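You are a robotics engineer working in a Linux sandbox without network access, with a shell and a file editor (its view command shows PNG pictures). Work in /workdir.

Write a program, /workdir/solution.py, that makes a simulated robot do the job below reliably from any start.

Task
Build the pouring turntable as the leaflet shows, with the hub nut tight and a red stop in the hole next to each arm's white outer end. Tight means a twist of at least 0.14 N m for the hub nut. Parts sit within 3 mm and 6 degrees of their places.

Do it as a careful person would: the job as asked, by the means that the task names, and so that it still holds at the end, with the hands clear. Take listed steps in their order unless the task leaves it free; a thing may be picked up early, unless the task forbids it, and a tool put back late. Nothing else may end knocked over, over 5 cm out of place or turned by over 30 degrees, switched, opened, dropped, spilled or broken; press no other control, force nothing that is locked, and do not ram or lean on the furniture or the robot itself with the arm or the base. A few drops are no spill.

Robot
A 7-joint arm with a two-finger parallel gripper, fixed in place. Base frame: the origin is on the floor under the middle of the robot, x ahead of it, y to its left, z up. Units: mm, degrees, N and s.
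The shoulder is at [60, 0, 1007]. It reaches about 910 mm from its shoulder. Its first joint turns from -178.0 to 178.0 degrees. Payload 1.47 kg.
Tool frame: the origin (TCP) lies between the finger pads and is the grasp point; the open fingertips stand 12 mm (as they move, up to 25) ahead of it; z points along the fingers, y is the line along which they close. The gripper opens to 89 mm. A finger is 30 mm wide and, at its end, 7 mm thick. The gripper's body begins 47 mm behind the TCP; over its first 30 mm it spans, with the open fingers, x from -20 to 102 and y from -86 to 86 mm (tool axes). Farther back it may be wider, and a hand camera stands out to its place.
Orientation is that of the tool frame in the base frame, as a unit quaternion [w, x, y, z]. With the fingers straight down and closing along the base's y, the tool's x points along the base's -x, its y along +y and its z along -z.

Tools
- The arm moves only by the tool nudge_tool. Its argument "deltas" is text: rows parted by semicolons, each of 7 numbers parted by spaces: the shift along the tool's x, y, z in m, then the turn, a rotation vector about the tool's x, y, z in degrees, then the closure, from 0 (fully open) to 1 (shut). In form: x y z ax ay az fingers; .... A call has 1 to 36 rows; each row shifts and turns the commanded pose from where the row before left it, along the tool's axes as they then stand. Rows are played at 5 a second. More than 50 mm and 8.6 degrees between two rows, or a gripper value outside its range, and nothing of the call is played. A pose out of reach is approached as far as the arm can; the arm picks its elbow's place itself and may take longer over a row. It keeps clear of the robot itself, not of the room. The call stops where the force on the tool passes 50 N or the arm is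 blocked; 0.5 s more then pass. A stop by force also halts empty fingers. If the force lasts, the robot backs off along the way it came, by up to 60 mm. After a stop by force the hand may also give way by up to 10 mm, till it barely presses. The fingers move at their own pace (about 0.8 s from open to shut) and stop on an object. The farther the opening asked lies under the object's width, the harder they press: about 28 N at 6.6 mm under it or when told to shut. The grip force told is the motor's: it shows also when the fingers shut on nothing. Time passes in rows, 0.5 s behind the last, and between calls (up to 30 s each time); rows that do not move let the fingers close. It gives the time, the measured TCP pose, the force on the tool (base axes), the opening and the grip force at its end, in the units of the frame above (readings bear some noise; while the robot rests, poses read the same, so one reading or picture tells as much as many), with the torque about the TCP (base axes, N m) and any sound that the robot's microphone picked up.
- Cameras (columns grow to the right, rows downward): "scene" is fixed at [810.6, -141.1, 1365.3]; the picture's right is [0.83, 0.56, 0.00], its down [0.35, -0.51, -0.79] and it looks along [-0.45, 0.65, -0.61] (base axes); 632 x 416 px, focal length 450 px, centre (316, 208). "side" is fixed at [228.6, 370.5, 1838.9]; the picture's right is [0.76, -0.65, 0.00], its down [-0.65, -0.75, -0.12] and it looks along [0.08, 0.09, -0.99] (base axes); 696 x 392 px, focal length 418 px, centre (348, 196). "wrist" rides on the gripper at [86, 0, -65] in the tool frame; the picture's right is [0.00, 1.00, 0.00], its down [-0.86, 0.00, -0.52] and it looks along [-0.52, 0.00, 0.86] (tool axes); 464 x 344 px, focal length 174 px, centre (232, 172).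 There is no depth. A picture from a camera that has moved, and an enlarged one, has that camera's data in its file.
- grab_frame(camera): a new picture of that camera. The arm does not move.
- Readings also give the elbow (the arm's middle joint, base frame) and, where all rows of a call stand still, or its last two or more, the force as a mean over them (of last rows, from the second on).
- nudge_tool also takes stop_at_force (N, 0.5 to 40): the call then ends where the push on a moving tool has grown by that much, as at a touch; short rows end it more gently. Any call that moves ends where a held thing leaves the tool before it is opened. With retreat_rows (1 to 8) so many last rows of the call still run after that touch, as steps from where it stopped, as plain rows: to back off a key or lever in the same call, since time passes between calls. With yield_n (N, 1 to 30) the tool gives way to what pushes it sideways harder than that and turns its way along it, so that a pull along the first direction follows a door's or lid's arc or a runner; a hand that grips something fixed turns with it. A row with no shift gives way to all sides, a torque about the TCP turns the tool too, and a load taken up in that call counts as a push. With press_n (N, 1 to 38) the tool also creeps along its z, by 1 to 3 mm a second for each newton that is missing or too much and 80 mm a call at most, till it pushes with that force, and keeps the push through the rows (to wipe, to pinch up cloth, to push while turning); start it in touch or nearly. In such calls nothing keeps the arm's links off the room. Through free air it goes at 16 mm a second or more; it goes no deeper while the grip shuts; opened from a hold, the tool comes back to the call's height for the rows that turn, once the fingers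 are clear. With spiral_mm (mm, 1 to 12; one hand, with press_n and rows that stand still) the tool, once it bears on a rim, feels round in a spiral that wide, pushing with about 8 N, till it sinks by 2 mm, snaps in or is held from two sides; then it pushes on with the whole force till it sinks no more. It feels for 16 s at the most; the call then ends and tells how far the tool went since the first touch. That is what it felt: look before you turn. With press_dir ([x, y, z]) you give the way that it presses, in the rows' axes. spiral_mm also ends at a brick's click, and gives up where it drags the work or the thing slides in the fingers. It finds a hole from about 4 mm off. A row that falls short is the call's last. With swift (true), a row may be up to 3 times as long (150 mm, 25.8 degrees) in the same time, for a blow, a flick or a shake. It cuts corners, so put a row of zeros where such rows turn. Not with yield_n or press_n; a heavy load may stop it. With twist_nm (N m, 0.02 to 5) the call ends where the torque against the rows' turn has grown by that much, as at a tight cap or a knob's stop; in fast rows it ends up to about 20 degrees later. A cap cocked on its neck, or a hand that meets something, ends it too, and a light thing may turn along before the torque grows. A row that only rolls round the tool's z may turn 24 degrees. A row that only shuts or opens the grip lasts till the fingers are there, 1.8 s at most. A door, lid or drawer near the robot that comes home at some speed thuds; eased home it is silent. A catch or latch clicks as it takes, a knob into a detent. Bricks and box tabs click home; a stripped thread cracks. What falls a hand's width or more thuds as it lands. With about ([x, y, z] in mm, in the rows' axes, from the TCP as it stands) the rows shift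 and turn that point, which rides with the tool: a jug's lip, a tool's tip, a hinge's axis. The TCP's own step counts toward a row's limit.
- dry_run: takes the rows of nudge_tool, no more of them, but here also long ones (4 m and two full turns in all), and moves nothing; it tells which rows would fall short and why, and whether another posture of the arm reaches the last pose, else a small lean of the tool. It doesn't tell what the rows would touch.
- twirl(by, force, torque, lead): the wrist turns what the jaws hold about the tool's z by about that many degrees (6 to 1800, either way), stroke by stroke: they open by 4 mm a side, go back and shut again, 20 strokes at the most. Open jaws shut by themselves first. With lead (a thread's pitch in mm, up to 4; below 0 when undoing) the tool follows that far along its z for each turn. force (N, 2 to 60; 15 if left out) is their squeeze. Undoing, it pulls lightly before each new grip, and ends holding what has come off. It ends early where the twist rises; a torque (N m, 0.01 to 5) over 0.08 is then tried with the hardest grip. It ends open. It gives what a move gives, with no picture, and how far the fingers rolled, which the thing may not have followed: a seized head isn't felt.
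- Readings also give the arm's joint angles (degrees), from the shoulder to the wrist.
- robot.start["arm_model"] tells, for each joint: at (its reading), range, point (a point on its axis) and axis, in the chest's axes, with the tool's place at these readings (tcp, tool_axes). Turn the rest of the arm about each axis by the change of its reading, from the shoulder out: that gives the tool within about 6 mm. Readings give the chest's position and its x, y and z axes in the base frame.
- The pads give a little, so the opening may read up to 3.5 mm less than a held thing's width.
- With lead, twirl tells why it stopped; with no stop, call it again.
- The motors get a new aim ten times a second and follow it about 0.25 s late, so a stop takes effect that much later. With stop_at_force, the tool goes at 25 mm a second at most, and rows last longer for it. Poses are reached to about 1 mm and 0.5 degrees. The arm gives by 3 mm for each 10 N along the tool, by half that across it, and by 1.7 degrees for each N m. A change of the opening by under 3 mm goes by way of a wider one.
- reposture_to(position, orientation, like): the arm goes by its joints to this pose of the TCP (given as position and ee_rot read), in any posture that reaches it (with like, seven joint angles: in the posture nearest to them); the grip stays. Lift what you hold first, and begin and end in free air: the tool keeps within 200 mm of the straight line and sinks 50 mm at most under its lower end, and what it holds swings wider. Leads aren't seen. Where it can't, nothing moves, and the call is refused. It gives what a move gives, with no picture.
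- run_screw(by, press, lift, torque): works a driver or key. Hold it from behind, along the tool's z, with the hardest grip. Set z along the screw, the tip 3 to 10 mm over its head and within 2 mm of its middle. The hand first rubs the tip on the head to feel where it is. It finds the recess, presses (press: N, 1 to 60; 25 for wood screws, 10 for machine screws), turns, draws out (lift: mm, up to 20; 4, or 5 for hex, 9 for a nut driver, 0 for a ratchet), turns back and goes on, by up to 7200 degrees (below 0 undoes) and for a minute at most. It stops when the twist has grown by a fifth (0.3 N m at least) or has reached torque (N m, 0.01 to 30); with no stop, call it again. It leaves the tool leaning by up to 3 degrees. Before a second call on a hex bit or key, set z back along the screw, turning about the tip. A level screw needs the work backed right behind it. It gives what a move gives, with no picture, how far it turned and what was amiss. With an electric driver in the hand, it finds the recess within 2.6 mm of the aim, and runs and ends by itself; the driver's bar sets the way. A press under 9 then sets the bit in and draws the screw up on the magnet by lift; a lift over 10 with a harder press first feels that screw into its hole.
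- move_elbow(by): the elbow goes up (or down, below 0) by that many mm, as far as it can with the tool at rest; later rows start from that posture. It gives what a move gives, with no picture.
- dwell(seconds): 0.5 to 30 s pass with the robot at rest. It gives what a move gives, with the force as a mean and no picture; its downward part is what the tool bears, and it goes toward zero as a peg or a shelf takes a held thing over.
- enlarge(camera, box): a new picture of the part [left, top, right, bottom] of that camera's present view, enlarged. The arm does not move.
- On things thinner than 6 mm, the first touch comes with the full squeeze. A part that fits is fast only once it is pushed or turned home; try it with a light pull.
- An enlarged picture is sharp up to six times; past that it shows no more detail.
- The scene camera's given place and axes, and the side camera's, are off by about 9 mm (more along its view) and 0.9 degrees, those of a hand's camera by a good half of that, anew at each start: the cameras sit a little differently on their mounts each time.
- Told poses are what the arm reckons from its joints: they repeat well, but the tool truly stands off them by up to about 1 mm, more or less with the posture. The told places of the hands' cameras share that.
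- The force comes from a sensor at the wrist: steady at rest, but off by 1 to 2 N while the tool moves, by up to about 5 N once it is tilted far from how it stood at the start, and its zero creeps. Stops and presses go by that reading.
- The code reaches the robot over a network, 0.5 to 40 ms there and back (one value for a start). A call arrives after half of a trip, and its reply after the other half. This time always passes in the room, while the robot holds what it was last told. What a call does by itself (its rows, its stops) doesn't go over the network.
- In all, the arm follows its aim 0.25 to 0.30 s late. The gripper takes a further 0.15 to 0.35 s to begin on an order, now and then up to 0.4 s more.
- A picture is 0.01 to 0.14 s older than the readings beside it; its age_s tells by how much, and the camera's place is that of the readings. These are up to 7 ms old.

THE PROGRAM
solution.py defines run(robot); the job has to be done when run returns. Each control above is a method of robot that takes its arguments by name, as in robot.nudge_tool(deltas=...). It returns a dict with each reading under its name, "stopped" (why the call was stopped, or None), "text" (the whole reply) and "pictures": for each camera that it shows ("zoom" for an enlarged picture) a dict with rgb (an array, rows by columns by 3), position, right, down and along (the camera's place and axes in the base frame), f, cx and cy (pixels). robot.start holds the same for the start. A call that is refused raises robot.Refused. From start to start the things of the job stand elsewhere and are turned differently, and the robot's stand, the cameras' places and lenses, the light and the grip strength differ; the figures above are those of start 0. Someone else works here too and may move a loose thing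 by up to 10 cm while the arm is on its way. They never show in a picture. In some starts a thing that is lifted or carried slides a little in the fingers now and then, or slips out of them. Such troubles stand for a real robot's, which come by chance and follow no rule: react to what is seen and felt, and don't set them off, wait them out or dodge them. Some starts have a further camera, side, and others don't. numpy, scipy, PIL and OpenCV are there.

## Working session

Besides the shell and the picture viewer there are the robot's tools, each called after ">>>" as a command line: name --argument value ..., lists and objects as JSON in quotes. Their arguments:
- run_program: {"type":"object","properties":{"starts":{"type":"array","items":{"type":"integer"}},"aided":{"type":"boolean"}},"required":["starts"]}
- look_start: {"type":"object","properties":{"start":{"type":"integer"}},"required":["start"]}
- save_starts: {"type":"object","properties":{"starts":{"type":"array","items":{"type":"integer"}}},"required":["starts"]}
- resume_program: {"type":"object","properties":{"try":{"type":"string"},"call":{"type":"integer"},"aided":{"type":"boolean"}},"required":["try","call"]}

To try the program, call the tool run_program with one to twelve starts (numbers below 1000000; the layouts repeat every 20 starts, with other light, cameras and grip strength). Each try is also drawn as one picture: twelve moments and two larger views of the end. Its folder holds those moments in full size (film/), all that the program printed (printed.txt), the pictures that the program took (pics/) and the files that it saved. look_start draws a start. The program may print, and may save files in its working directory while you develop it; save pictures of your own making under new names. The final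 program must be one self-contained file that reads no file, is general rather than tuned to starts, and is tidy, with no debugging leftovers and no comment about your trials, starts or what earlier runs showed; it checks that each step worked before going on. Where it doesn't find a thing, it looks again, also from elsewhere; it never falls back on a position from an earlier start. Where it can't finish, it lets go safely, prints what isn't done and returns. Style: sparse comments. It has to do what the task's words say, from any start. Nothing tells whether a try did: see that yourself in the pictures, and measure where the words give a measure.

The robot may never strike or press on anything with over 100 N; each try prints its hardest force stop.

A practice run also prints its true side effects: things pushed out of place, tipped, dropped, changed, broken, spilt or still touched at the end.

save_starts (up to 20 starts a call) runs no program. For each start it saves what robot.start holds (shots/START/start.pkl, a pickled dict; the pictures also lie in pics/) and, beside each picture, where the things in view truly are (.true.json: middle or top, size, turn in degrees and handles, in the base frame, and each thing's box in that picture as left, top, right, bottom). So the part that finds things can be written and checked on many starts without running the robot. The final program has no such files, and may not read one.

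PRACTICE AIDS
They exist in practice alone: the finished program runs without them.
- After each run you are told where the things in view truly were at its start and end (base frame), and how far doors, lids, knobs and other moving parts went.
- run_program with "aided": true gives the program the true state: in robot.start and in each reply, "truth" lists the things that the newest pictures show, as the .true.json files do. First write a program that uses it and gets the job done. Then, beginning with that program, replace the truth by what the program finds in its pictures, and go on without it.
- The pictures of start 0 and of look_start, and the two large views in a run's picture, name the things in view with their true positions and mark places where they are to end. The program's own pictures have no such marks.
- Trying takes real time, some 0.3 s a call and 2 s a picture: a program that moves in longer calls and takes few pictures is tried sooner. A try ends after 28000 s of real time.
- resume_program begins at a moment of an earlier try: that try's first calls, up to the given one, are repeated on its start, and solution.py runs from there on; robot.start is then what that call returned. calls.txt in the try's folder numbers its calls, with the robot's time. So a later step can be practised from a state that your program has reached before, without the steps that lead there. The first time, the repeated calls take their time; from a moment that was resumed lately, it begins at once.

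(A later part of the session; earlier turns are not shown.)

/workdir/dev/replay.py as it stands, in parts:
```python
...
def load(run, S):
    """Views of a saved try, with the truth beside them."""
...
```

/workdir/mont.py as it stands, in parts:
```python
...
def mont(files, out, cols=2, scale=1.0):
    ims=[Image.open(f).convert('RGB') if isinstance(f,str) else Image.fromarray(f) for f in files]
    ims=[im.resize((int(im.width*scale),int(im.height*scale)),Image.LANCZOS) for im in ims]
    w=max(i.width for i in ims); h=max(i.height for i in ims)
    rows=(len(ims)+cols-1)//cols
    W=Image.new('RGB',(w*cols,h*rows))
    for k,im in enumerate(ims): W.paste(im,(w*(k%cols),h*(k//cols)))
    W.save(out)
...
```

View /tmp/a.png

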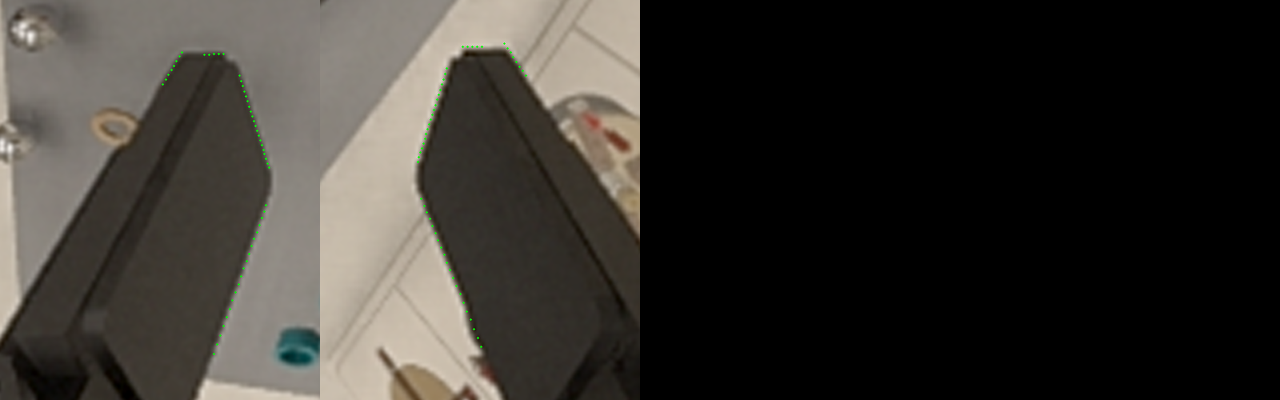

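```bash
cd /workdir && ls && ls dev && cat dev/p0_head.py dev/p1_arm.py
```

```text
dev
mont.py
pics
runs
shots
solution.py
start0
S.py
cal.pkl
cal0.py
e1.py
e2.py
e3.py
geo.py
geo2.py
lib0.py
p0_head.py
p1_arm.py
p2_view.py
p3_fit.py
replay.py
t.py
vis0.py
"""Builds the pouring turntable, guided by the wrist camera. Units: mm, degrees, N."""
import cv2
import numpy as np
from scipy.ndimage import gaussian_filter1d
from scipy.spatial.transform import Rotation

X, Y, Z = np.eye(3)


class Trouble(Exception):
    """A step did not work out."""


def unit(v):
    return v / np.maximum(np.linalg.norm(v, axis=-1, keepdims=True), 1e-9)


def norm(v):
    return float(np.linalg.norm(v))


def rot(degrees):
    return cv2.Rodrigues(np.radians(np.asarray(degrees, float)))[0]


def rotvec(R):
    return Rotation.from_matrix(R).as_rotvec(degrees=True)


def heading(v):
    return float(np.degrees(np.arctan2(v[1], v[0])))


def level(yaw):
    return rot(yaw * Z)[:, 0]


def wrap(angle, period=360):
    return (angle + period / 2) % period - period / 2


def between(a, b):
    return float(np.degrees(np.arctan2(norm(np.cross(a, b)), a @ b)))


def swing(a, b):
    """The shortest turn that takes direction a to b."""
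    axis = np.cross(a, b)
    if norm(axis) < 1e-9:
        axis = np.cross(a, X if abs(a[0]) < 0.9 else Y)
    return rot(unit(axis) * between(a, b))


class Pose:
    def __init__(self, p, R=np.eye(3)):
        self.p, self.R = np.array(p, float), R

    def __matmul__(self, other):
        return Pose(self(other.p), self.R @ other.R)

    def __call__(self, points):
        return points @ self.R.T + self.p

    def __add__(self, shift):
        return Pose(self.p + shift, self.R)

    @property
    def inv(self):
        return Pose(-self.R.T @ self.p, self.R.T)

    @property
    def axis(self):
        return self.R[:, 2]


# ---------------------------------------------------------------- the arm

SHOULDER = np.array([60.0, 0.0, 1007.0])
UPPER_ARM, FOREARM, FOREARM_BEND, WRIST_SIDE, WRIST_BACK = 297.7, 351.2, 12.75, 76.0, 247.0
STRETCH = 641.0
MAX_OPENING = 89.0
CAMERA = Pose([86.3, 0.0, -64.8], np.array([[0, -0.856, -0.517], [1, 0, 0], [0, -0.517, 0.856]]))


def bearing(p):
    return heading(p - SHOULDER)


def tool_turn(yaw, tilt=0.0):
    """Fingers down with the camera towards yaw, then tilted to point that way."""
    return rot(yaw * Z) @ rot(-tilt * Y) @ np.diag([1.0, -1.0, -1.0])


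def fingertip(opening):
    return np.sqrt(55 ** 2 - (opening / 2 - 9) ** 2) - 30.0


def posture(tool):
    """Shoulder-to-wrist distance and the last three joint angles, with the elbow up."""
    z, back = tool.axis, tool.p - WRIST_BACK * tool.axis - SHOULDER
    fore = unit(back)
    for _ in range(5):
        side = unit(fore - (fore @ z) * z)
        wrist = back - WRIST_SIDE * side
        reach, out = norm(wrist), unit(wrist * [1, 1, 0])
        bend = np.arccos(np.clip((FOREARM ** 2 + reach ** 2 - UPPER_ARM ** 2) / (2 * FOREARM * reach), -1, 1))
        pitch = np.arcsin(wrist[2] / reach) - bend - np.radians(FOREARM_BEND)
        fore = np.cos(pitch) * out + np.sin(pitch) * Z
    under = np.sin(pitch) * out - np.cos(pitch) * Z
    roll = heading([z @ under, z @ np.cross(fore, under)])
    return reach, roll, between(fore, z), -heading(side @ tool.R)


def strain(tool):
    """0 for an easy pose, 1 and more for one that the arm should not be asked for."""
    reach, roll, bend, twist = posture(tool)
    return max(0, (reach - STRETCH + 20) / 20, (abs(roll) - 60) / 45, (35 - bend) / 20,
               (bend - 120) / 35, (abs(twist) - 120) / 50)


def pulled_in(tool):
    for _ in range(4):
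        excess = posture(tool)[0] - STRETCH
        if excess > 0:
            tool = tool + -(excess + 0.5) * level(bearing(tool.p))
    return tool


class Arm:
    """Keeps the commanded pose (aim) beside the measured one (tool)."""

    def __init__(self, robot):
        self.robot, self.closure = robot, 0.0
        self.read(robot.start)
        self.aim = self.tool

    def read(self, reply):
        w, x, y, z = reply["ee_rot"]
        self.tool = Pose(reply["position"], Rotation.from_quat([x, y, z, w]).as_matrix())
        self.force = np.array(reply["contact_force"], float)
        self.opening, self.joints = reply["opening"], reply["joint angles"]
        self.reply = reply
        return reply

    def play(self, poses, rest=0, **options):
        """Plays one row for each pose and tells why that was cut short, if it was."""
        poses = list(poses)
        poses += [poses[-1] if poses else self.aim] * rest
        while poses:
            part, poses = [self.aim] + poses[:36], poses[36:]
            rows = []
            for step in (a.inv @ b for a, b in zip(part, part[1:])):
                rows.append(" ".join("%.6f" % v for v in (*step.p / 1000, *rotvec(step.R), self.closure)))
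            stopped = self.read(self.robot.nudge_tool(deltas=";".join(rows), **options))["stopped"]
            self.aim = part[-1]
            if stopped or "press_n" in options:
                self.aim = self.tool
                return stopped
        off = self.aim.inv @ self.tool
        if norm(self.force) < 6 and (norm(off.p) > 2.5 or norm(rotvec(off.R)) > 1.2):
            self.aim = self.tool
        return None

    def line(self, goal, step=45.0, start=None):
        start = start or self.aim
        turn = rotvec(start.R.T @ goal.R)
        n = int(max(norm(goal.p - start.p) / step, norm(turn) / 8)) + 1
        return [Pose(start.p + (goal.p - start.p) * t, start.R @ rot(turn * t)) for t in np.arange(1, n + 1) / n]

    def move(self, goal, step=45.0, rest=1, **options):
        return self.play(self.line(goal, step), rest, **options)

    def sweep(self, start, goal):
        """Rows from start to goal that turn the hand the way its last joint allows."""
        def parts(pose):
            lean = swing(-Z, pose.axis)
            return rotvec(lean), wrap(heading((lean.T @ pose.R)[:, 0]) - bearing(pose.p))

        (lean0, yaw0), (lean1, yaw1) = parts(start), parts(goal)
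        yaw0 = wrap(yaw0 + self.joints[6]) - self.joints[6]
        twist = posture(goal)[3]
        yaw1 = wrap(yaw1 + twist) - twist
        for n in range(1, 80):
            poses = [start]
            for t in np.arange(1, n) / n:
                p = start.p + (goal.p - start.p) * t
                yaw = bearing(p) + yaw0 + (yaw1 - yaw0) * t
                poses.append(pulled_in(Pose(p, rot(lean0 + (lean1 - lean0) * t) @ tool_turn(yaw))))
            poses.append(goal)
            steps = [a.inv @ b for a, b in zip(poses, poses[1:])]
            if abs(yaw1 - yaw0) < 20 * n and all(norm(s.p) < 49 and norm(rotvec(s.R)) < 8.5 for s in steps):
                return poses[1:]
        raise Trouble("no way to a pose")

    def travel(self, goal, height):
        """Up to height, across, and down to goal."""
        def raised(pose):
            return pulled_in(pose + max(0, height - pose.p[2]) * Z)

        up, over = raised(self.aim), raised(goal)
        poses = self.line(up) if norm(up.p - self.aim.p) > 0.01 else []
        poses += self.sweep(up, over)
        if norm(goal.p - over.p) > 0.01:
            poses += self.line(goal, start=over)
        stopped = self.play(poses, rest=2)
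        if not stopped and (norm(self.tool.p - goal.p) > 2.5 or norm(rotvec(self.tool.R.T @ goal.R)) > 1.2):
            stopped = self.move(goal, rest=2)
        return stopped

    def set_opening(self, opening):
        self.closure = float(np.clip(1 - opening / MAX_OPENING, 0, 1))

    def grip(self, opening):
        self.set_opening(opening)
        self.play([], rest=2)
```

```bash
cd /workdir && cat dev/p2_view.py dev/p3_fit.py dev/e3.py
```

```text
# ---------------------------------------------------------------- pictures

class Camera:
    """The wrist camera, with what has been learnt of its mount and colour cast."""

    def __init__(self, robot, arm):
        self.robot, self.arm = robot, arm
        self.mount, self.gain = Pose([0, 0, 0]), np.ones(3, np.float32)
        first = robot.start["pictures"]["wrist"]
        self.f, self.size = first["f"], np.array(first["rgb"].shape[1::-1], float)

    def take(self, target=None, radius=0.0):
        """A picture; with a target, enlarged to so many mm round it."""
        if target is None:
            return View(self, self.robot.grab_frame(camera="wrist")["pictures"]["wrist"])
        q = (self.arm.tool @ CAMERA @ self.mount).inv(target)
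        half = self.size / 2 * np.clip(2 * self.f * radius * norm(q) / q[2] ** 2 / self.size[1], 1 / 6, 1)
        mid = np.clip(self.size / 2 + self.f * q[:2] / q[2], half, self.size - half)
        box = [int(round(v)) for v in (*(mid - half), *(mid + half))]
        return View(self, self.robot.enlarge(camera="wrist", box=box)["pictures"]["zoom"])


class View:
    def __init__(self, camera, picture):
        self.camera, self.opening = camera, camera.arm.opening
        self.rgb = picture["rgb"].astype(np.float32)
        u, _, vt = np.linalg.svd(np.column_stack([picture[k] for k in ("right", "down", "along")]))
        self.told = Pose(picture["position"], u @ vt)
        self.tool = self.told @ CAMERA.inv
        self.f, self.centre = picture["f"], np.array([picture["cx"], picture["cy"]]) - 0.5

    @property
    def pose(self):
        return self.told @ self.camera.mount

    def pixels(self, points, pose=None):
        q = (pose or self.pose).inv(points)
        return self.centre + self.f * q[..., :2] / np.maximum(q[..., 2:], 1.0)

    def ray(self, pixel):
        return unit(self.pose.R @ np.append((pixel - self.centre) / self.f, 1))

    def at_height(self, point, z):
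        """Where the line of sight through a point meets the height z."""
        eye = self.pose.p
        return eye + (point - eye) * (z - eye[2]) / (point[2] - eye[2])

    def inside(self, uv, margin=3):
        return ((uv > margin) & (uv < np.array(self.rgb.shape[1::-1]) - 1 - margin)).all(-1)

    def sample(self, uv, image=None):
        uv = uv.astype(np.float32)
        return cv2.remap(self.rgb if image is None else image, uv[..., 0], uv[..., 1], cv2.INTER_LINEAR,
                         borderMode=cv2.BORDER_REPLICATE)


# ---------------------------------------------------------------- outlines and their fit
# An outline is rows of (point, tangent, tone). The tone is the colour step that is expected from
# the tangent's right to its left; zeros take any edge.

ANY, BRIGHT = np.zeros(3), np.ones(3) / np.sqrt(3)


def circle(centre, radius, n, tone=ANY):
    a = np.arange(n) * 2 * np.pi / n
    out = np.column_stack([np.cos(a), np.sin(a), 0 * a])
    return np.hstack([centre + radius * out, np.cross(Z, out), np.tile(tone, (n, 1))])


def segment(a, b, n, tone=ANY):
    a, b = np.array(a, float), np.array(b, float)
    t = (np.arange(n)[:, None] + 0.5) / n
    return np.hstack([a + t * (b - a), np.tile([*unit(b - a), *tone], (n, 1))])


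def moved(outline, pose):
    return np.hstack([pose(outline[:, :3]), outline[:, 3:6] @ pose.R.T, outline[:, 6:]])


def silhouette(profile, eye, tone):
    """The outer contour of a turned body; profile is (radius, z) from bottom to top."""
    radii, heights = np.array(profile, float).T
    corners = np.array([(0, heights[0]), *profile, (0, heights[-1])], float)
    normals = unit(np.diff(corners, axis=0)[:, ::-1] * [1, -1])
    rows = []
    for k, (r, z) in enumerate(profile):
        ring = circle(z * Z, r, int(12 + 4 * r), tone)
        out, sight = np.cross(ring[:, 3:6], Z), eye - ring[:, :3]
        below, above = (((n[0] * out + n[1] * Z) * sight).sum(1) > 0 for n in normals[k:k + 2])
        ring[below, 3:6] *= -1
        rows.append(ring[below != above])
        nr, nz = normals[k + 1]
        cos = (r - nz * (eye[2] - z) / nr) / (np.hypot(*eye[:2]) + 1e-6) if nr > 0.1 else 2
        if abs(cos) < 1:
            for sign in (1, -1):
                out = level(heading(eye) + sign * np.degrees(np.arccos(cos)))
                a, b = (c[0] * out + c[1] * Z for c in corners[k + 1:k + 3][::sign])
                rows.append(segment(a, b, int(norm(np.cross(b - a, unit(eye - a))) / 1.2) + 1, tone))
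    rows = np.vstack(rows)
    ray = rows[:, None, :3] + np.arange(-36, 37, 1.5)[:, None] * unit(eye - rows[:, :3])[:, None]
    body = np.interp(ray[..., 2], heights + 1e-3 * np.arange(len(radii)), radii, left=0, right=0)
    return rows[(np.hypot(ray[..., 0], ray[..., 1]) > body - 0.2).all(1)]


def hand_boxes(opening):
    """The hand as boxes (low corner, high corner) in the tool frame, with y mirrored."""
    w, tip = opening / 2, fingertip(opening)
    return np.array([
        [[-15.5, w, tip - 11], [15.5, w + 7, tip]],
        [[-15.5, w, tip - 38], [15.5, w + 13, tip - 11]],
        [[-19, max(0, w - 10), -47], [19, w + 18, tip - 38]],
        [[-8, w, -47], [8, w + 32, tip - 44]],
        [[-8, w, -80], [8, w + 52, tip - 58]],
        [[-30, 0, -100], [30, 54, -47]],
        [[-58, 0, -125], [-30, 20, -82]],
        [[73, 0, -104], [113, 22, -67]],
        [[-40, 0, -290], [75, 54, -100]]])


def unhidden(view, points):
    """Which points lie in the picture and not behind a finger."""
    eye, ends = view.tool.inv(view.pose.p), view.tool.inv(points)
    seen = view.inside(view.pixels(points))
    for side in ([1, 1, 1], [1, -1, 1]):
        for low, high in hand_boxes(view.opening)[:6]:
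            t = (np.array([low - [1, 0.3, 1], high + 1])[:, None] - eye * side) / ((ends - eye) * side + 1e-9)
            seen &= t.min(0).max(1) > np.minimum(t.max(0).min(1), 1)
    return seen


def edge_steps(view, outline, span):
    """The strength of the edge across each outline point, at offsets of up to span pixels."""
    uv = view.pixels(outline[:, :3])
    along = unit(view.pixels(outline[:, :3] + 0.1 * outline[:, 3:6]) - uv)
    across = along[:, ::-1] * [1, -1]
    offsets = np.arange(-round(span) - 2, round(span) + 2.1, 0.5)
    strip = uv[:, None] + offsets[:, None] * across[:, None]
    colours = sum(view.sample(strip + k * along[:, None]) for k in (-1.5, 0, 1.5)) / 3
    step = 2 * gaussian_filter1d(colours, 1.5, axis=1, order=1)
    tone = outline[:, None, 6:]
    return uv, across, offsets, np.where(tone.any(2), (step * tone).sum(2), np.linalg.norm(step, axis=2))


def find_edges(view, outline, span):
    """For each outline point the nearby edge: its pixel, its normal and a weight."""
    uv, across, offsets, step = edge_steps(view, outline, span)
    peak = (step >= np.roll(step, 1, 1)) & (step >= np.roll(step, -1, 1)) & (abs(offsets) <= span)
    k = np.argmax(peak * np.sqrt(step.clip(0)) * np.exp(-0.5 * (offsets / span) ** 2), 1).clip(1, len(offsets) - 2)
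    a, b, c = (step[np.arange(len(k)), k + d] for d in (-1, 0, 1))
    offset = offsets[k] + (0.25 * (a - c) / np.minimum(a - 2 * b + c, -1e-6)).clip(-0.5, 0.5)
    weight = peak[np.arange(len(k)), k] * np.clip((b - 1.2) / 3, 0, 1)
    return uv + offset[:, None] * across, across, weight


def solve(misfit, x, weight, scale, stiffness, mean=0.0):
    """Robust least squares with a Gaussian prior; edge errors count as partly shared."""
    r = misfit(x)
    J = np.column_stack([(misfit(x + d) - r) / 0.01 for d in 0.01 * np.eye(len(x))])
    step = np.zeros(len(x))
    for _ in range(5):
        w = weight / (1 + ((r + J @ step) / scale) ** 2)
        w *= 300 / max(w.sum(), 30) / max(1.0, scale)
        step = -np.linalg.solve((J.T * w) @ J + np.diag(stiffness), (J.T * w) @ r + stiffness * (x - mean))
    return x + step


def fit(kind, guess, views, slack, spans=(4, 2.5, 1.5, 0.8, 0.5)):
    """The pose near guess that matches the pictures, and the share of the outline that does.

    slack is how far the guess may be off: x, y, z in the base frame, then about the part's axes."""
    def pose_at(x):
        return Pose(guess.p + x[:3], guess.R @ rot(x[3:]))

    x, share = np.zeros(6), 0.0
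    for span in spans:
        pose, found = pose_at(x), []
        for view in views:
            outline = kind.outline(pose.inv(view.pose.p))
            outline = outline[unhidden(view, pose(outline[:, :3]))]
            pixels = max(2.0, span * view.f / norm(view.pose.p - pose.p))
            if len(outline) > 8:
                found.append((view, outline[:, :3], *find_edges(view, moved(outline, pose), pixels)))
        if not found:
            return guess, 0.0

        def misfit(x):
            at = pose_at(x)
            return np.concatenate([((v.pixels(at(p)) - uv) * n).sum(1) for v, p, uv, n, _ in found])

        weight = np.concatenate([f[-1] for f in found])
        x = solve(misfit, x, weight, pixels / 4, 1 / np.square(slack))
        share = float((weight * (abs(misfit(x)) < max(0.6, pixels / 3))).sum() / max(len(weight), 40))
    return pose_at(x), share


def calibrate(camera, views, base):
    """Finds the camera's true mount, and the base, from views of the base's plate."""
    def place(x):
        camera.mount = Pose(x[3:6], rot(x[6:]))
        return circle(base + x[:3], PLATE_RADIUS, 120, BRIGHT)

    x = np.zeros(9)
    for span in (16, 10, 6, 4, 3, 3):
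        outline = place(x)
        found = [find_edges(view, outline, span) for view in views]
        weight = np.concatenate([f[2] * unhidden(v, outline[:, :3]) for v, f in zip(views, found)])

        def misfit(x):
            points = place(x)[:, :3]
            return np.concatenate([((v.pixels(points) - uv) * n).sum(1) for v, (uv, n, _) in zip(views, found)])

        x = solve(misfit, x, weight, span / 4, 1 / np.square([50, 50, 50, 8, 8, 8, 1, 1, 1]))
    return base + x[:3], float((weight * (abs(misfit(x)) < 1.5)).sum() / weight.sum())

PLATE_RADIUS=84.0

import pickle, time
from scipy.optimize import least_squares
def log(*a):
    with open("log.txt", "a") as f: print(*a, file=f)
class Spy:
    def __init__(s, robot): s.r=robot; s.start=robot.start; s.Refused=robot.Refused; s.calls=[]
    def __getattr__(s, name):
        def call(**kw):
            t=time.time(); rep=getattr(s.r,name)(**kw); s.calls.append((name,kw,rep))
            log(name, "%.1f"%(time.time()-t), rep.get('clock'), rep.get('position'), rep.get('joint angles'), rep.get('stopped'))
            return rep
        return call

def look_pose(target, yaw, tilt, distance):
    R = tool_turn(yaw, tilt)
    return Pose(target - distance * R @ CAMERA.axis - R @ CAMERA.p, R)

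def find_base(view):
    eye = view.pose.p
    best=(-9,None)
    for z in (762,):
        g = np.arange(-600, 600, 2.0)
        P = np.stack(np.broadcast_arrays(eye[0] + g[None], eye[1] + g[:, None], z), -1)
        uv = view.pixels(P)
        L = np.log(view.sample(uv).mean(2) + 10)
        r = np.hypot(*np.mgrid[-55:56, -55:56]) * 2
        def ring(a, b):
            k = ((r >= a) & (r < b)).astype(np.float32)
            return cv2.filter2D(L, -1, k / k.sum())
        s = np.minimum(ring(74, 81), ring(96, 104)) - ring(85, 91)
        s[~view.inside(uv)] = -9
        i = np.unravel_index(s.argmax(), s.shape)
        log("base", s.max(), P[i])
    return P[i]

def run(robot):
    robot = Spy(robot)
    arm = Arm(robot); cam = Camera(robot, arm)
    sc = robot.start["pictures"]["scene"]
    aim = sc["position"] + sc["along"] * (741 - sc["position"][2]) / sc["along"][2]
    az = bearing(aim); log("aim", aim, az)
    arm.travel(Pose((SHOULDER + 470 * level(az)) * [1, 1, 0] + 1100 * Z, tool_turn(az, 31)), 1000)
    B = find_base(cam.take())
    cam.take(B, 110)
    az = bearing(B)
    for u in (-330, 0, 330):
        for v in (40, -130):
            cam.take(B + u * level(az - 90) + v * level(az), 150)
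    for yaw, tilt, d in ((95, 0, 240), (0, 22, 260), (-95, 0, 240)):
        goal = pulled_in(look_pose(B, az + yaw, tilt, d))
        log(np.round(posture(goal), 1))
        arm.travel(goal, 900)
        cam.take(B, 105)
        cam.take()
    if sc["position"][2] < 1200:
        for yaw, w in ((0, 89), (0, 25), (90, 25), (90, 89)):
            arm.set_opening(w)
            arm.travel(Pose([400, 300, 950], tool_turn(yaw)), 900)
            cam.take()
            q = np.array([400, 300, 1050]) - sc["position"]
            u, v = (sc["cx"] + sc["f"] * q @ sc["right"] / (q @ sc["along"]), sc["cy"] + sc["f"] * q @ sc["down"] / (q @ sc["along"]))
            robot.enlarge(camera="scene", box=[int(u - 160), max(0,int(v - 105)), int(u + 160), int(v + 105)])
        for w in (0, 30):
            arm.set_opening(w)
            arm.travel(Pose(B - 50 * level(az) + 40 * Z, tool_turn(az)), 900)
            arm.move(arm.aim + -25 * Z, step=1.5, stop_at_force=3); log(arm.reply["text"])
            arm.play([], rest=3); log(arm.reply["text"])
    pickle.dump((robot.start, robot.calls), open("calls.pkl", "wb"))
```

```bash
cd /workdir && cat dev/replay.py dev/t.py mont.py; ls runs; ls shots/0 shots/0/pics; cat shots/0/pics/*wrist*true.json | head -80
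```

```text
import pickle, types, sys, numpy as np
sys.path.insert(0,'/workdir')
np.set_printoptions(precision=2, suppress=True, linewidth=200)
def load(run, S):
    """Views of a saved try, with the truth beside them."""
    start, calls = pickle.load(open(f'/workdir/runs/{run}/calls.pkl','rb'))
    robot = types.SimpleNamespace(start=start)
    arm = S.Arm(robot); cam = S.Camera(robot, arm)
    views=[]
    for k,(name,kw,rep) in enumerate(calls):
        if 'position' in rep: arm.read(rep)
        for pic in rep.get('pictures',{}).values():
            v=S.View(cam,pic); v.call=k+1; v.kw=kw; v.truth=rep.get('truth'); v.read=arm.tool; views.append(v)
    return start, calls, cam, views
from replay import *
import S, cv2, re, time, glob, os
from S import *
from mont import mont
D=pickle.load(open('cal.pkl','rb'))
def fingers(w,q):
    h,t=w/2,fingertip(w); out=[]
    for s in (1,-1):
        L=[((15+q[0],h+2.0,t),(15+q[0],h+5.5,t),5),((-11,h,t+q[1]),(11,h,t+q[1]),20),((-15+q[2],h,t-28),(-15+q[2],h,t-5),20),((15,h+7+q[3],t-1),(15,h+7+q[3],t-8),8)]
        for a,b,n in L:
            a,b=np.array(a)*[1,s,1],np.array(b)*[1,s,1]
            out.append(segment(*((a,b) if s<0 else (b,a)),n,-BRIGHT))
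    return np.vstack(out)
ims=[]; Q=[]
for run,(b,mp,mR) in D.items():
    start,calls,cam,V=load(run,S); cam.mount=Pose(mp,mR)
    W=[V[9],V[13]]
    x=np.zeros(7)
    for span in (4,3,2,2):
        F=[find_edges(v,moved(fingers(v.opening,x[3:]),v.tool),span) for v in W]
        mis=lambda x: np.concatenate([((v.pixels(v.tool(fingers(v.opening,x[3:])[:,:3]+x[:3]*[0,1,0]))-uv)*n).sum(1) for v,(uv,n,_) in zip(W,F)])
        w=np.concatenate([f[2] for f in F])
        x=solve(mis,x,w,0.5,np.ones(7)*0.01)
    print(run,x[[1,3,4,5,6]],round(b[2],1),round(w.mean(),2),round(np.median(abs(mis(x))),2)); Q.append(x)
    if len(ims)<2:
        v=W[0]; im=cv2.resize((255*(v.rgb/255)**0.7).astype(np.uint8),None,fx=5,fy=5,interpolation=cv2.INTER_CUBIC)
        for u in (v.pixels(v.tool(fingers(v.opening,x[3:])[:,:3]))+.5)*5: cv2.circle(im,tuple(int(k) for k in u),1,(0,255,0),-1)
        ims+= [np.ascontiguousarray(im[1000:1500,500:900]),np.ascontiguousarray(im[1000:1500,1400:1800])]
print(np.mean(Q,0),np.std(Q,0))
mont(ims,'/tmp/a.png',4,0.8)
import sys
from PIL import Image
def mont(files, out, cols=2, scale=1.0):
    ims=[Image.open(f).convert('RGB') if isinstance(f,str) else Image.fromarray(f) for f in files]
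    ims=[im.resize((int(im.width*scale),int(im.height*scale)),Image.LANCZOS) for im in ims]
    w=max(i.width for i in ims); h=max(i.height for i in ims)
    rows=(len(ims)+cols-1)//cols
    W=Image.new('RGB',(w*cols,h*rows))
    for k,im in enumerate(ims): W.paste(im,(w*(k%cols),h*(k//cols)))
    W.save(out)
if __name__=='__main__':
    mont(sys.argv[4:], sys.argv[1], int(sys.argv[2]), float(sys.argv[3]))
002_start0
003_start0
004_start0
005_start13
005_start6
005_start8
006_start0
006_start1
006_start11
006_start12
006_start15
006_start16
006_start18
006_start19
006_start2
006_start3
006_start7
006_start9
shots/0:
pics
start.pkl

shots/0/pics:
000_scene.json
000_scene.png
000_scene.true.json
000_side.json
000_side.png
000_side.true.json
000_wrist.json
000_wrist.png
000_wrist.true.json
{"time_s": 0.0, "things": [{"name": "ball cage", "centre": [662.0, 341.0, 749.0], "size": [163.0, 144.0, 16.0], "yaw": 61.0, "tilt": 0, "foot_top_z": [741.0, 757.0], "box": [287, 225, 350, 260]}, {"name": "steel ball", "centre": [580.0, 197.0, 750.0], "size": [19.0, 19.0, 19.0], "yaw": -174.0, "tilt": 0, "foot_top_z": [741.0, 760.0], "box": [261, 215, 269, 224]}, {"name": "steel ball", "centre": [493.0, 412.0, 750.0], "size": [19.0, 19.0, 19.0], "yaw": 31.0, "tilt": 0, "foot_top_z": [741.0, 760.0], "box": [364, 185, 376, 194]}, {"name": "steel ball", "centre": [499.0, 282.0, 750.0], "size": [19.0, 19.0, 19.0], "yaw": 57.0, "tilt": 0, "foot_top_z": [741.0, 760.0], "box": [303, 188, 313, 197]}, {"name": "steel ball", "centre": [411.0, 280.0, 750.0], "size": [19.0, 19.0, 19.0], "yaw": 170.0, "tilt": 0, "foot_top_z": [741.0, 760.0], "box": [312, 150, 323, 160]}, {"name": "steel ball", "centre": [554.0, 513.0, 750.0], "size": [19.0, 19.0, 19.0], "yaw": -17.0, "tilt": 0, "foot_top_z": [741.0, 760.0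], "box": [398, 206, 410, 215]}, {"name": "steel ball", "centre": [365.0, 342.0, 750.0], "size": [19.0, 19.0, 19.0], "yaw": 60.0, "tilt": 0, "foot_top_z": [741.0, 760.0], "box": [353, 125, 367, 136]}, {"name": "turntable platter", "centre": [233.0, 778.0, 756.0], "size": [190.0, 190.0, 30.0], "yaw": -45.0, "tilt": 0, "foot_top_z": [741.0, 771.0]}, {"name": "turntable arm", "centre": [-34.0, 724.0, 748.0], "size": [104.0, 24.0, 14.0], "yaw": 145.0, "tilt": 0, "foot_top_z": [741.0, 755.0]}, {"name": "canvas stop", "centre": [179.0, 465.0, 747.0], "size": [16.0, 16.0, 34.0], "yaw": -103.0, "tilt": 0, "foot_top_z": [730.0, 764.0]}, {"name": "turntable arm", "centre": [94.0, 677.0, 748.0], "size": [104.0, 24.0, 14.0], "yaw": 45.0, "tilt": 0, "foot_top_z": [741.0, 755.0]}, {"name": "canvas stop", "centre": [262.0, 511.0, 758.0], "size": [16.0, 16.0, 34.0], "yaw": 12.0, "tilt": 0, "foot_top_z": [741.0, 775.0]}, {"name": "turntable arm", "centre": [113.0, 602.0, 748.0], "size": [104.0, 24.0, 14.0], "yaw": -127.0, "tilt": 0, "foot_top_z": [741.0, 755.0]}, {"name": "canvas stop", "centre": [281.0, 443.0, 760.0], "size": [16.0, 16.0, 34.0], "yaw": -45.0, "tilt": 0, "foot_top_z": [743.0, 777.0], "box": [446, 68, 464, 81]}, {"name": "turntable arm", "centre": [176.0, 595.0, 748.0], "size": [104.0, 24.0, 14.0], "yaw": 45.0, "tilt": 0, "foot_top_z": [741.0, 755.0]}, {"name": "canvas stop", "centre": [357.0, 434.0, 749.0], "size": [16.0, 16.0, 34.0], "yaw": 135.0, "tilt": 90, "foot_top_z": [738.0, 760.0], "box": [407, 117, 424, 135]}]}
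```

View /workdir/start0/pics/000_scene.png

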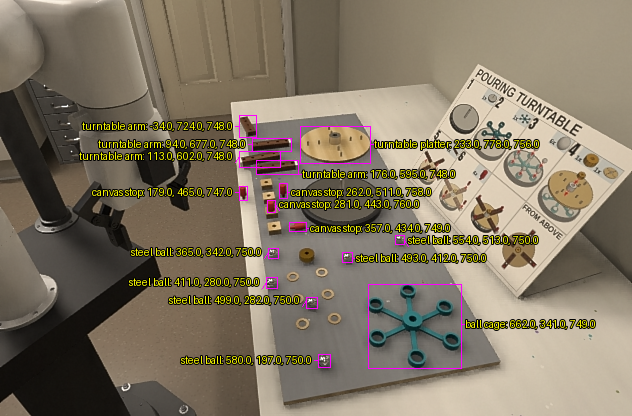

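```bash
cd /workdir/dev && cat > t2.py <<'E'
from replay import *
import S
from mont import mont
start,calls,cam,V=load('006_start0',S)
mont([v.rgb.astype(np.uint8) for v in V[:9]],'/tmp/a.png',3,1.0)
print([v.rgb.shape for v in V],[v.f for v in V])
E
python3 t2.py; ls ../runs/006_start0 ../runs/006_start0/*/ | head -70
```

```text
[(344, 464, 3), (344, 464, 3), (344, 464, 3), (344, 464, 3), (344, 464, 3), (344, 464, 3), (344, 464, 3), (344, 464, 3), (344, 464, 3), (344, 464, 3), (344, 464, 3), (344, 464, 3), (344, 464, 3), (344, 464, 3)] [173.6, 649.5, 381.7, 402.7, 465.5, 501.7, 380.3, 400.7, 390.2, 173.6, 426.1, 173.6, 392.8, 173.6]
../runs/006_start0:
calls.pkl
calls.txt
film
film.png
log.txt
pics
printed.txt
solution.py

../runs/006_start0/film/:
00_0s.png
01_0s.png
02_5s.png
03_5s.png
04_5s.png
05_5s.png
06_12s.png
07_12s.png
08_12s.png
09_12s.png
10_16s.png
11_16s.png

../runs/006_start0/pics/:
000_scene.json
000_scene.png
000_side.json
000_side.png
000_wrist.json
000_wrist.png
002_wrist.json
002_wrist.png
003_zoom.json
003_zoom.png
004_zoom.json
004_zoom.png
005_zoom.json
005_zoom.png
006_zoom.json
006_zoom.png
007_zoom.json
007_zoom.png
008_zoom.json
008_zoom.png
009_zoom.json
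009_zoom.png
012_zoom.json
012_zoom.png
013_wrist.json
013_wrist.png
016_zoom.json
016_zoom.png
017_wrist.json
017_wrist.png
019_zoom.json
019_zoom.png
020_wrist.json
020_wrist.png
```

View /tmp/a.png

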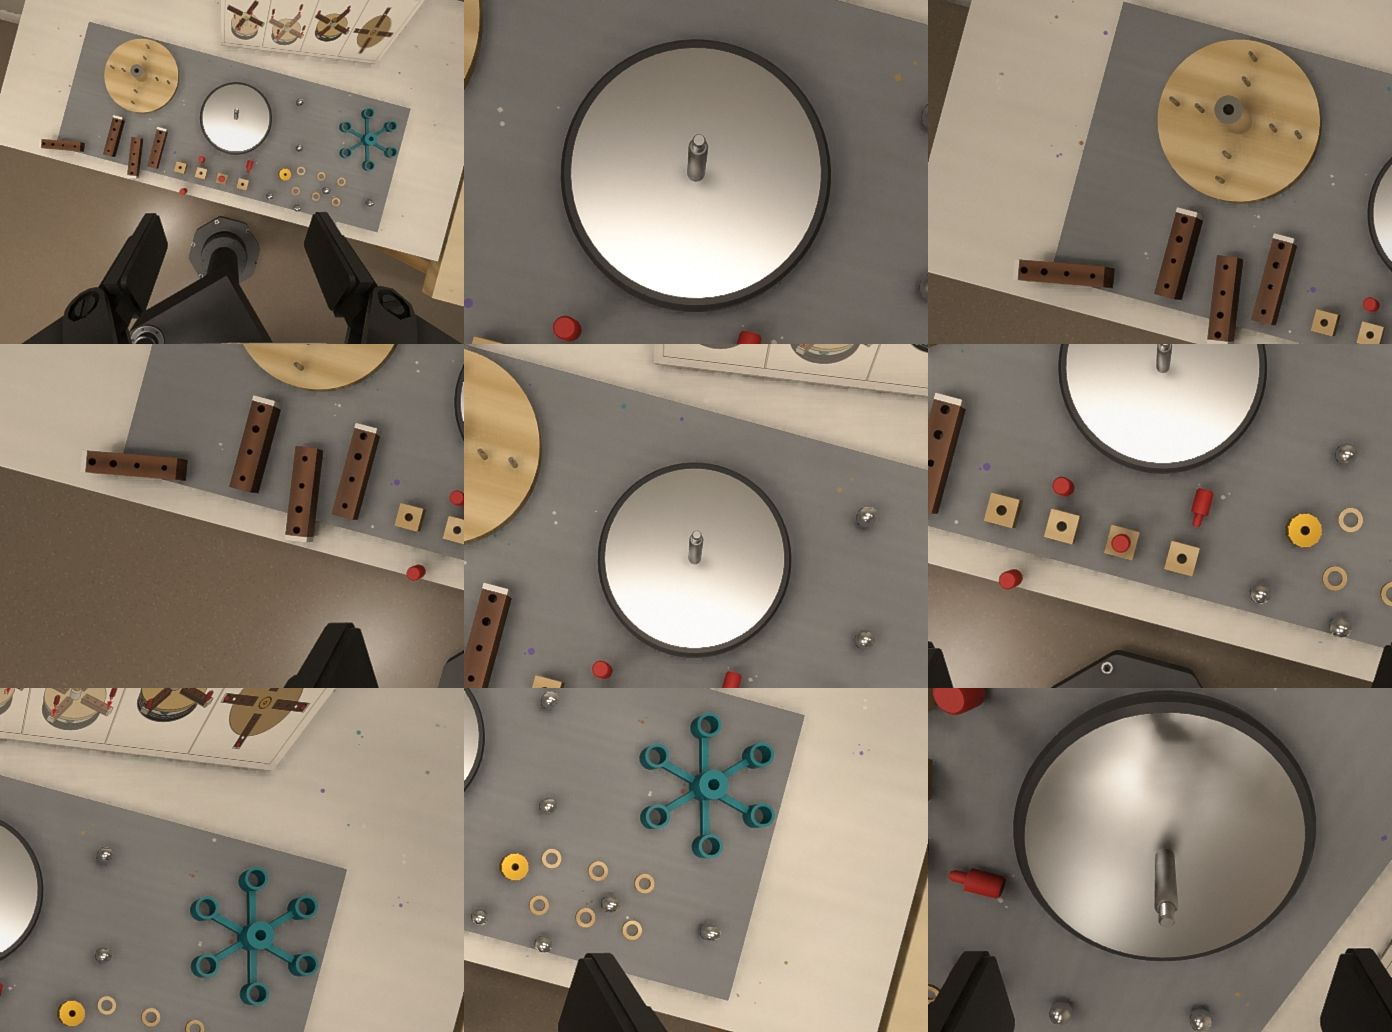

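```bash
cd /workdir/dev && cat vis0.py | head -60; cat > t2.py <<'E'
from replay import *
from mont import mont
L=pickle.load(open('/workdir/runs/004_start0/log.pkl','rb'))
print([(i,l['tag'],round(l['pic']['f'])) for i,l in enumerate(L)])
ims=[l['pic']['rgb'] for l in L if l['tag'] in('nut','ball','lying','stop','held','spindle') and l['pic']['f']>200]
print(len(ims))
mont(ims[:20],'/tmp/a.png',5,0.65)
E
python3 t2.py
```

```text
import numpy as np, cv2, pickle
from scipy.spatial.transform import Rotation as Rot
from scipy.optimize import least_squares
from scipy.ndimage import gaussian_filter1d

def rot(v): return cv2.Rodrigues(np.asarray(v, float))[0]
def unit(v): return v / np.linalg.norm(v, axis=-1, keepdims=True)

class View:
    mount = np.zeros(6)
    def __init__(s, pic):
        s.rgb = pic["rgb"]; s.img = s.rgb.astype(np.float32)
        s.p0 = np.array(pic["position"], float)
        u, _, vt = np.linalg.svd(np.column_stack([pic["right"], pic["down"], pic["along"]]))
        s.R0 = u @ vt
        s.f, s.c = pic["f"], np.array([pic["cx"], pic["cy"]]) - 0.5
    @property
    def eye(s): return s.p0 + s.R0 @ s.mount[:3]
    @property
    def R(s): return s.R0 @ rot(np.radians(s.mount[3:]))
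    def px(s, X):
        q = (X - s.eye) @ s.R
        return s.c + s.f * q[..., :2] / q[..., 2:]
    def at(s, uv, z):
        d = np.append((np.array(uv) - s.c) / s.f, 1) @ s.R.T
        return s.eye + d * (z - s.eye[2]) / d[2]

def circle(c, r, n=60, a0=0, a1=2*np.pi):
    a = a0 + (np.arange(n) + .5) * (a1 - a0) / n
    d = np.column_stack([np.cos(a), np.sin(a), 0 * a])
    return np.hstack([np.array(c) + r * d, d[:, [1, 0, 2]] * [-1, 1, 0]])
def line(a, b, n=10):
    a, b = np.array(a, float), np.array(b, float)
    t = (np.arange(n)[:, None] + .5) / n
    return np.hstack([a + t * (b - a), np.tile(unit(b - a), (n, 1))])
def flanks(eye, r, z0, z1, n=10):
    a = np.arctan2(eye[1], eye[0]); b = np.arccos(min(1, r / np.hypot(eye[0], eye[1])))
    return np.vstack([line([r*np.cos(a+s*b), r*np.sin(a+s*b), z0], [r*np.cos(a+s*b), r*np.sin(a+s*b), z1], n) for s in (1, -1)])
def near_arc(eye, r, z, n=20, half=1.3, far=False):
    a = np.arctan2(eye[1], eye[0]) + far * np.pi
    return circle([0, 0, z], r, n, a - half, a + half)
def place(fn, R, p, eye):
    m = fn(R.T @ (eye - p))
    return np.hstack([m[:, :3] @ R.T + p, m[:, 3:] @ R.T])

def edges(v, m, span, tone=None):
    uv = v.px(m[:, :3]); t = unit(v.px(m[:, :3] + 0.1 * m[:, 3:]) - uv); n = t[:, ::-1] * [1, -1]
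    s = np.arange(-span - 2, span + 2.01, 0.5)
    prof = 0
    for k in (-1.5, 0, 1.5):
        P = (uv + k * t)[:, None] + s[None, :, None] * n[:, None]
        prof = prof + cv2.remap(v.img, P[..., 0].astype(np.float32), P[..., 1].astype(np.float32), cv2.INTER_LINEAR, borderMode=cv2.BORDER_REPLICATE) / 3
    g = gaussian_filter1d(prof, 1.5, axis=1, order=1) * 2
    g = np.linalg.norm(g, axis=2) if tone is None else g @ np.array(tone, float)
    peak = (g >= np.roll(g, 1, 1)) & (g >= np.roll(g, -1, 1)) & (np.abs(s) <= span)
    k = np.argmax(peak * g * np.exp(-0.5 * (s / span) ** 2), 1).clip(1, len(s) - 2); i = np.arange(len(k))
    a, b, c = g[i, k - 1], g[i, k], g[i, k + 1]
    d = s[k] + 0.25 * (a - c) / np.minimum(a - 2 * b + c, -1e-6)
    h, w = v.img.shape[:2]
    ok = peak[i, k] & (b > 2.5) & (uv > 3).all(1) & (uv < [w - 4, h - 4]).all(1)
[(0, 'calfull', 174), (1, 'base', 655), (2, 'spindle', 1046), (3, 'calfull', 174), (4, 'base', 389), (5, 'spindle', 818), (6, 'calfull', 174), (7, 'base', 390), (8, 'spindle', 839), (9, 'calfull', 174), (10, 'base', 389), (11, 'spindle', 841), (12, 'calfull', 174), (13, 'base', 388), (14, 'spindle', 839), (15, 'calfull', 174), (16, 'base', 510), (17, 'spindle', 1029), (18, 'calfull', 174), (19, 'base', 391), (20, 'spindle', 839), (21, 'calfull', 174), (22, 'base', 389), (23, 'spindle', 829), (24, 'calfull', 174), (25, 'base', 459), (26, 'spindle', 994), (27, 'calfull', 174), (28, 'base', 341), (29, 'spindle', 706), (30, 'calfull', 174), (31, 'base', 261), (32, 'spindle', 510), (33, 'cage', 287), (34, 'cagehub', 774), (35, 'cage', 297), (36, 'cagehub', 807), (37, 'cage', 347), (38, 'cagehub', 948), (39, 'cage', 401), (40, 'cagehub', 1032), (41, 'nut', 726), (42, 'nut', 649), (43, 'nut', 818), (44, 'nut', 463), (45, 'ball', 1046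), (46, 'ball', 1046), (47, 'ball', 1032), (48, 'ball', 671), (49, 'lying', 796), (50, 'lying', 711), (51, 'lying', 891), (52, 'lying', 634), (53, 'stop', 885), (54, 'stop', 829), (55, 'stop', 1029), (56, 'stop', 982), (57, 'held', 694), (58, 'held', 649), (59, 'held', 818), (60, 'held', 702), (61, 'arm', 468), (62, 'arm', 516), (63, 'arm', 485), (64, 'arm', 622), (65, 'platter', 420), (66, 'platterhub', 1029), (67, 'platter', 364), (68, 'platterhub', 1029), (69, 'platter', 426), (70, 'platterhub', 1029), (71, 'platter', 334), (72, 'platterhub', 1007)]
31
```

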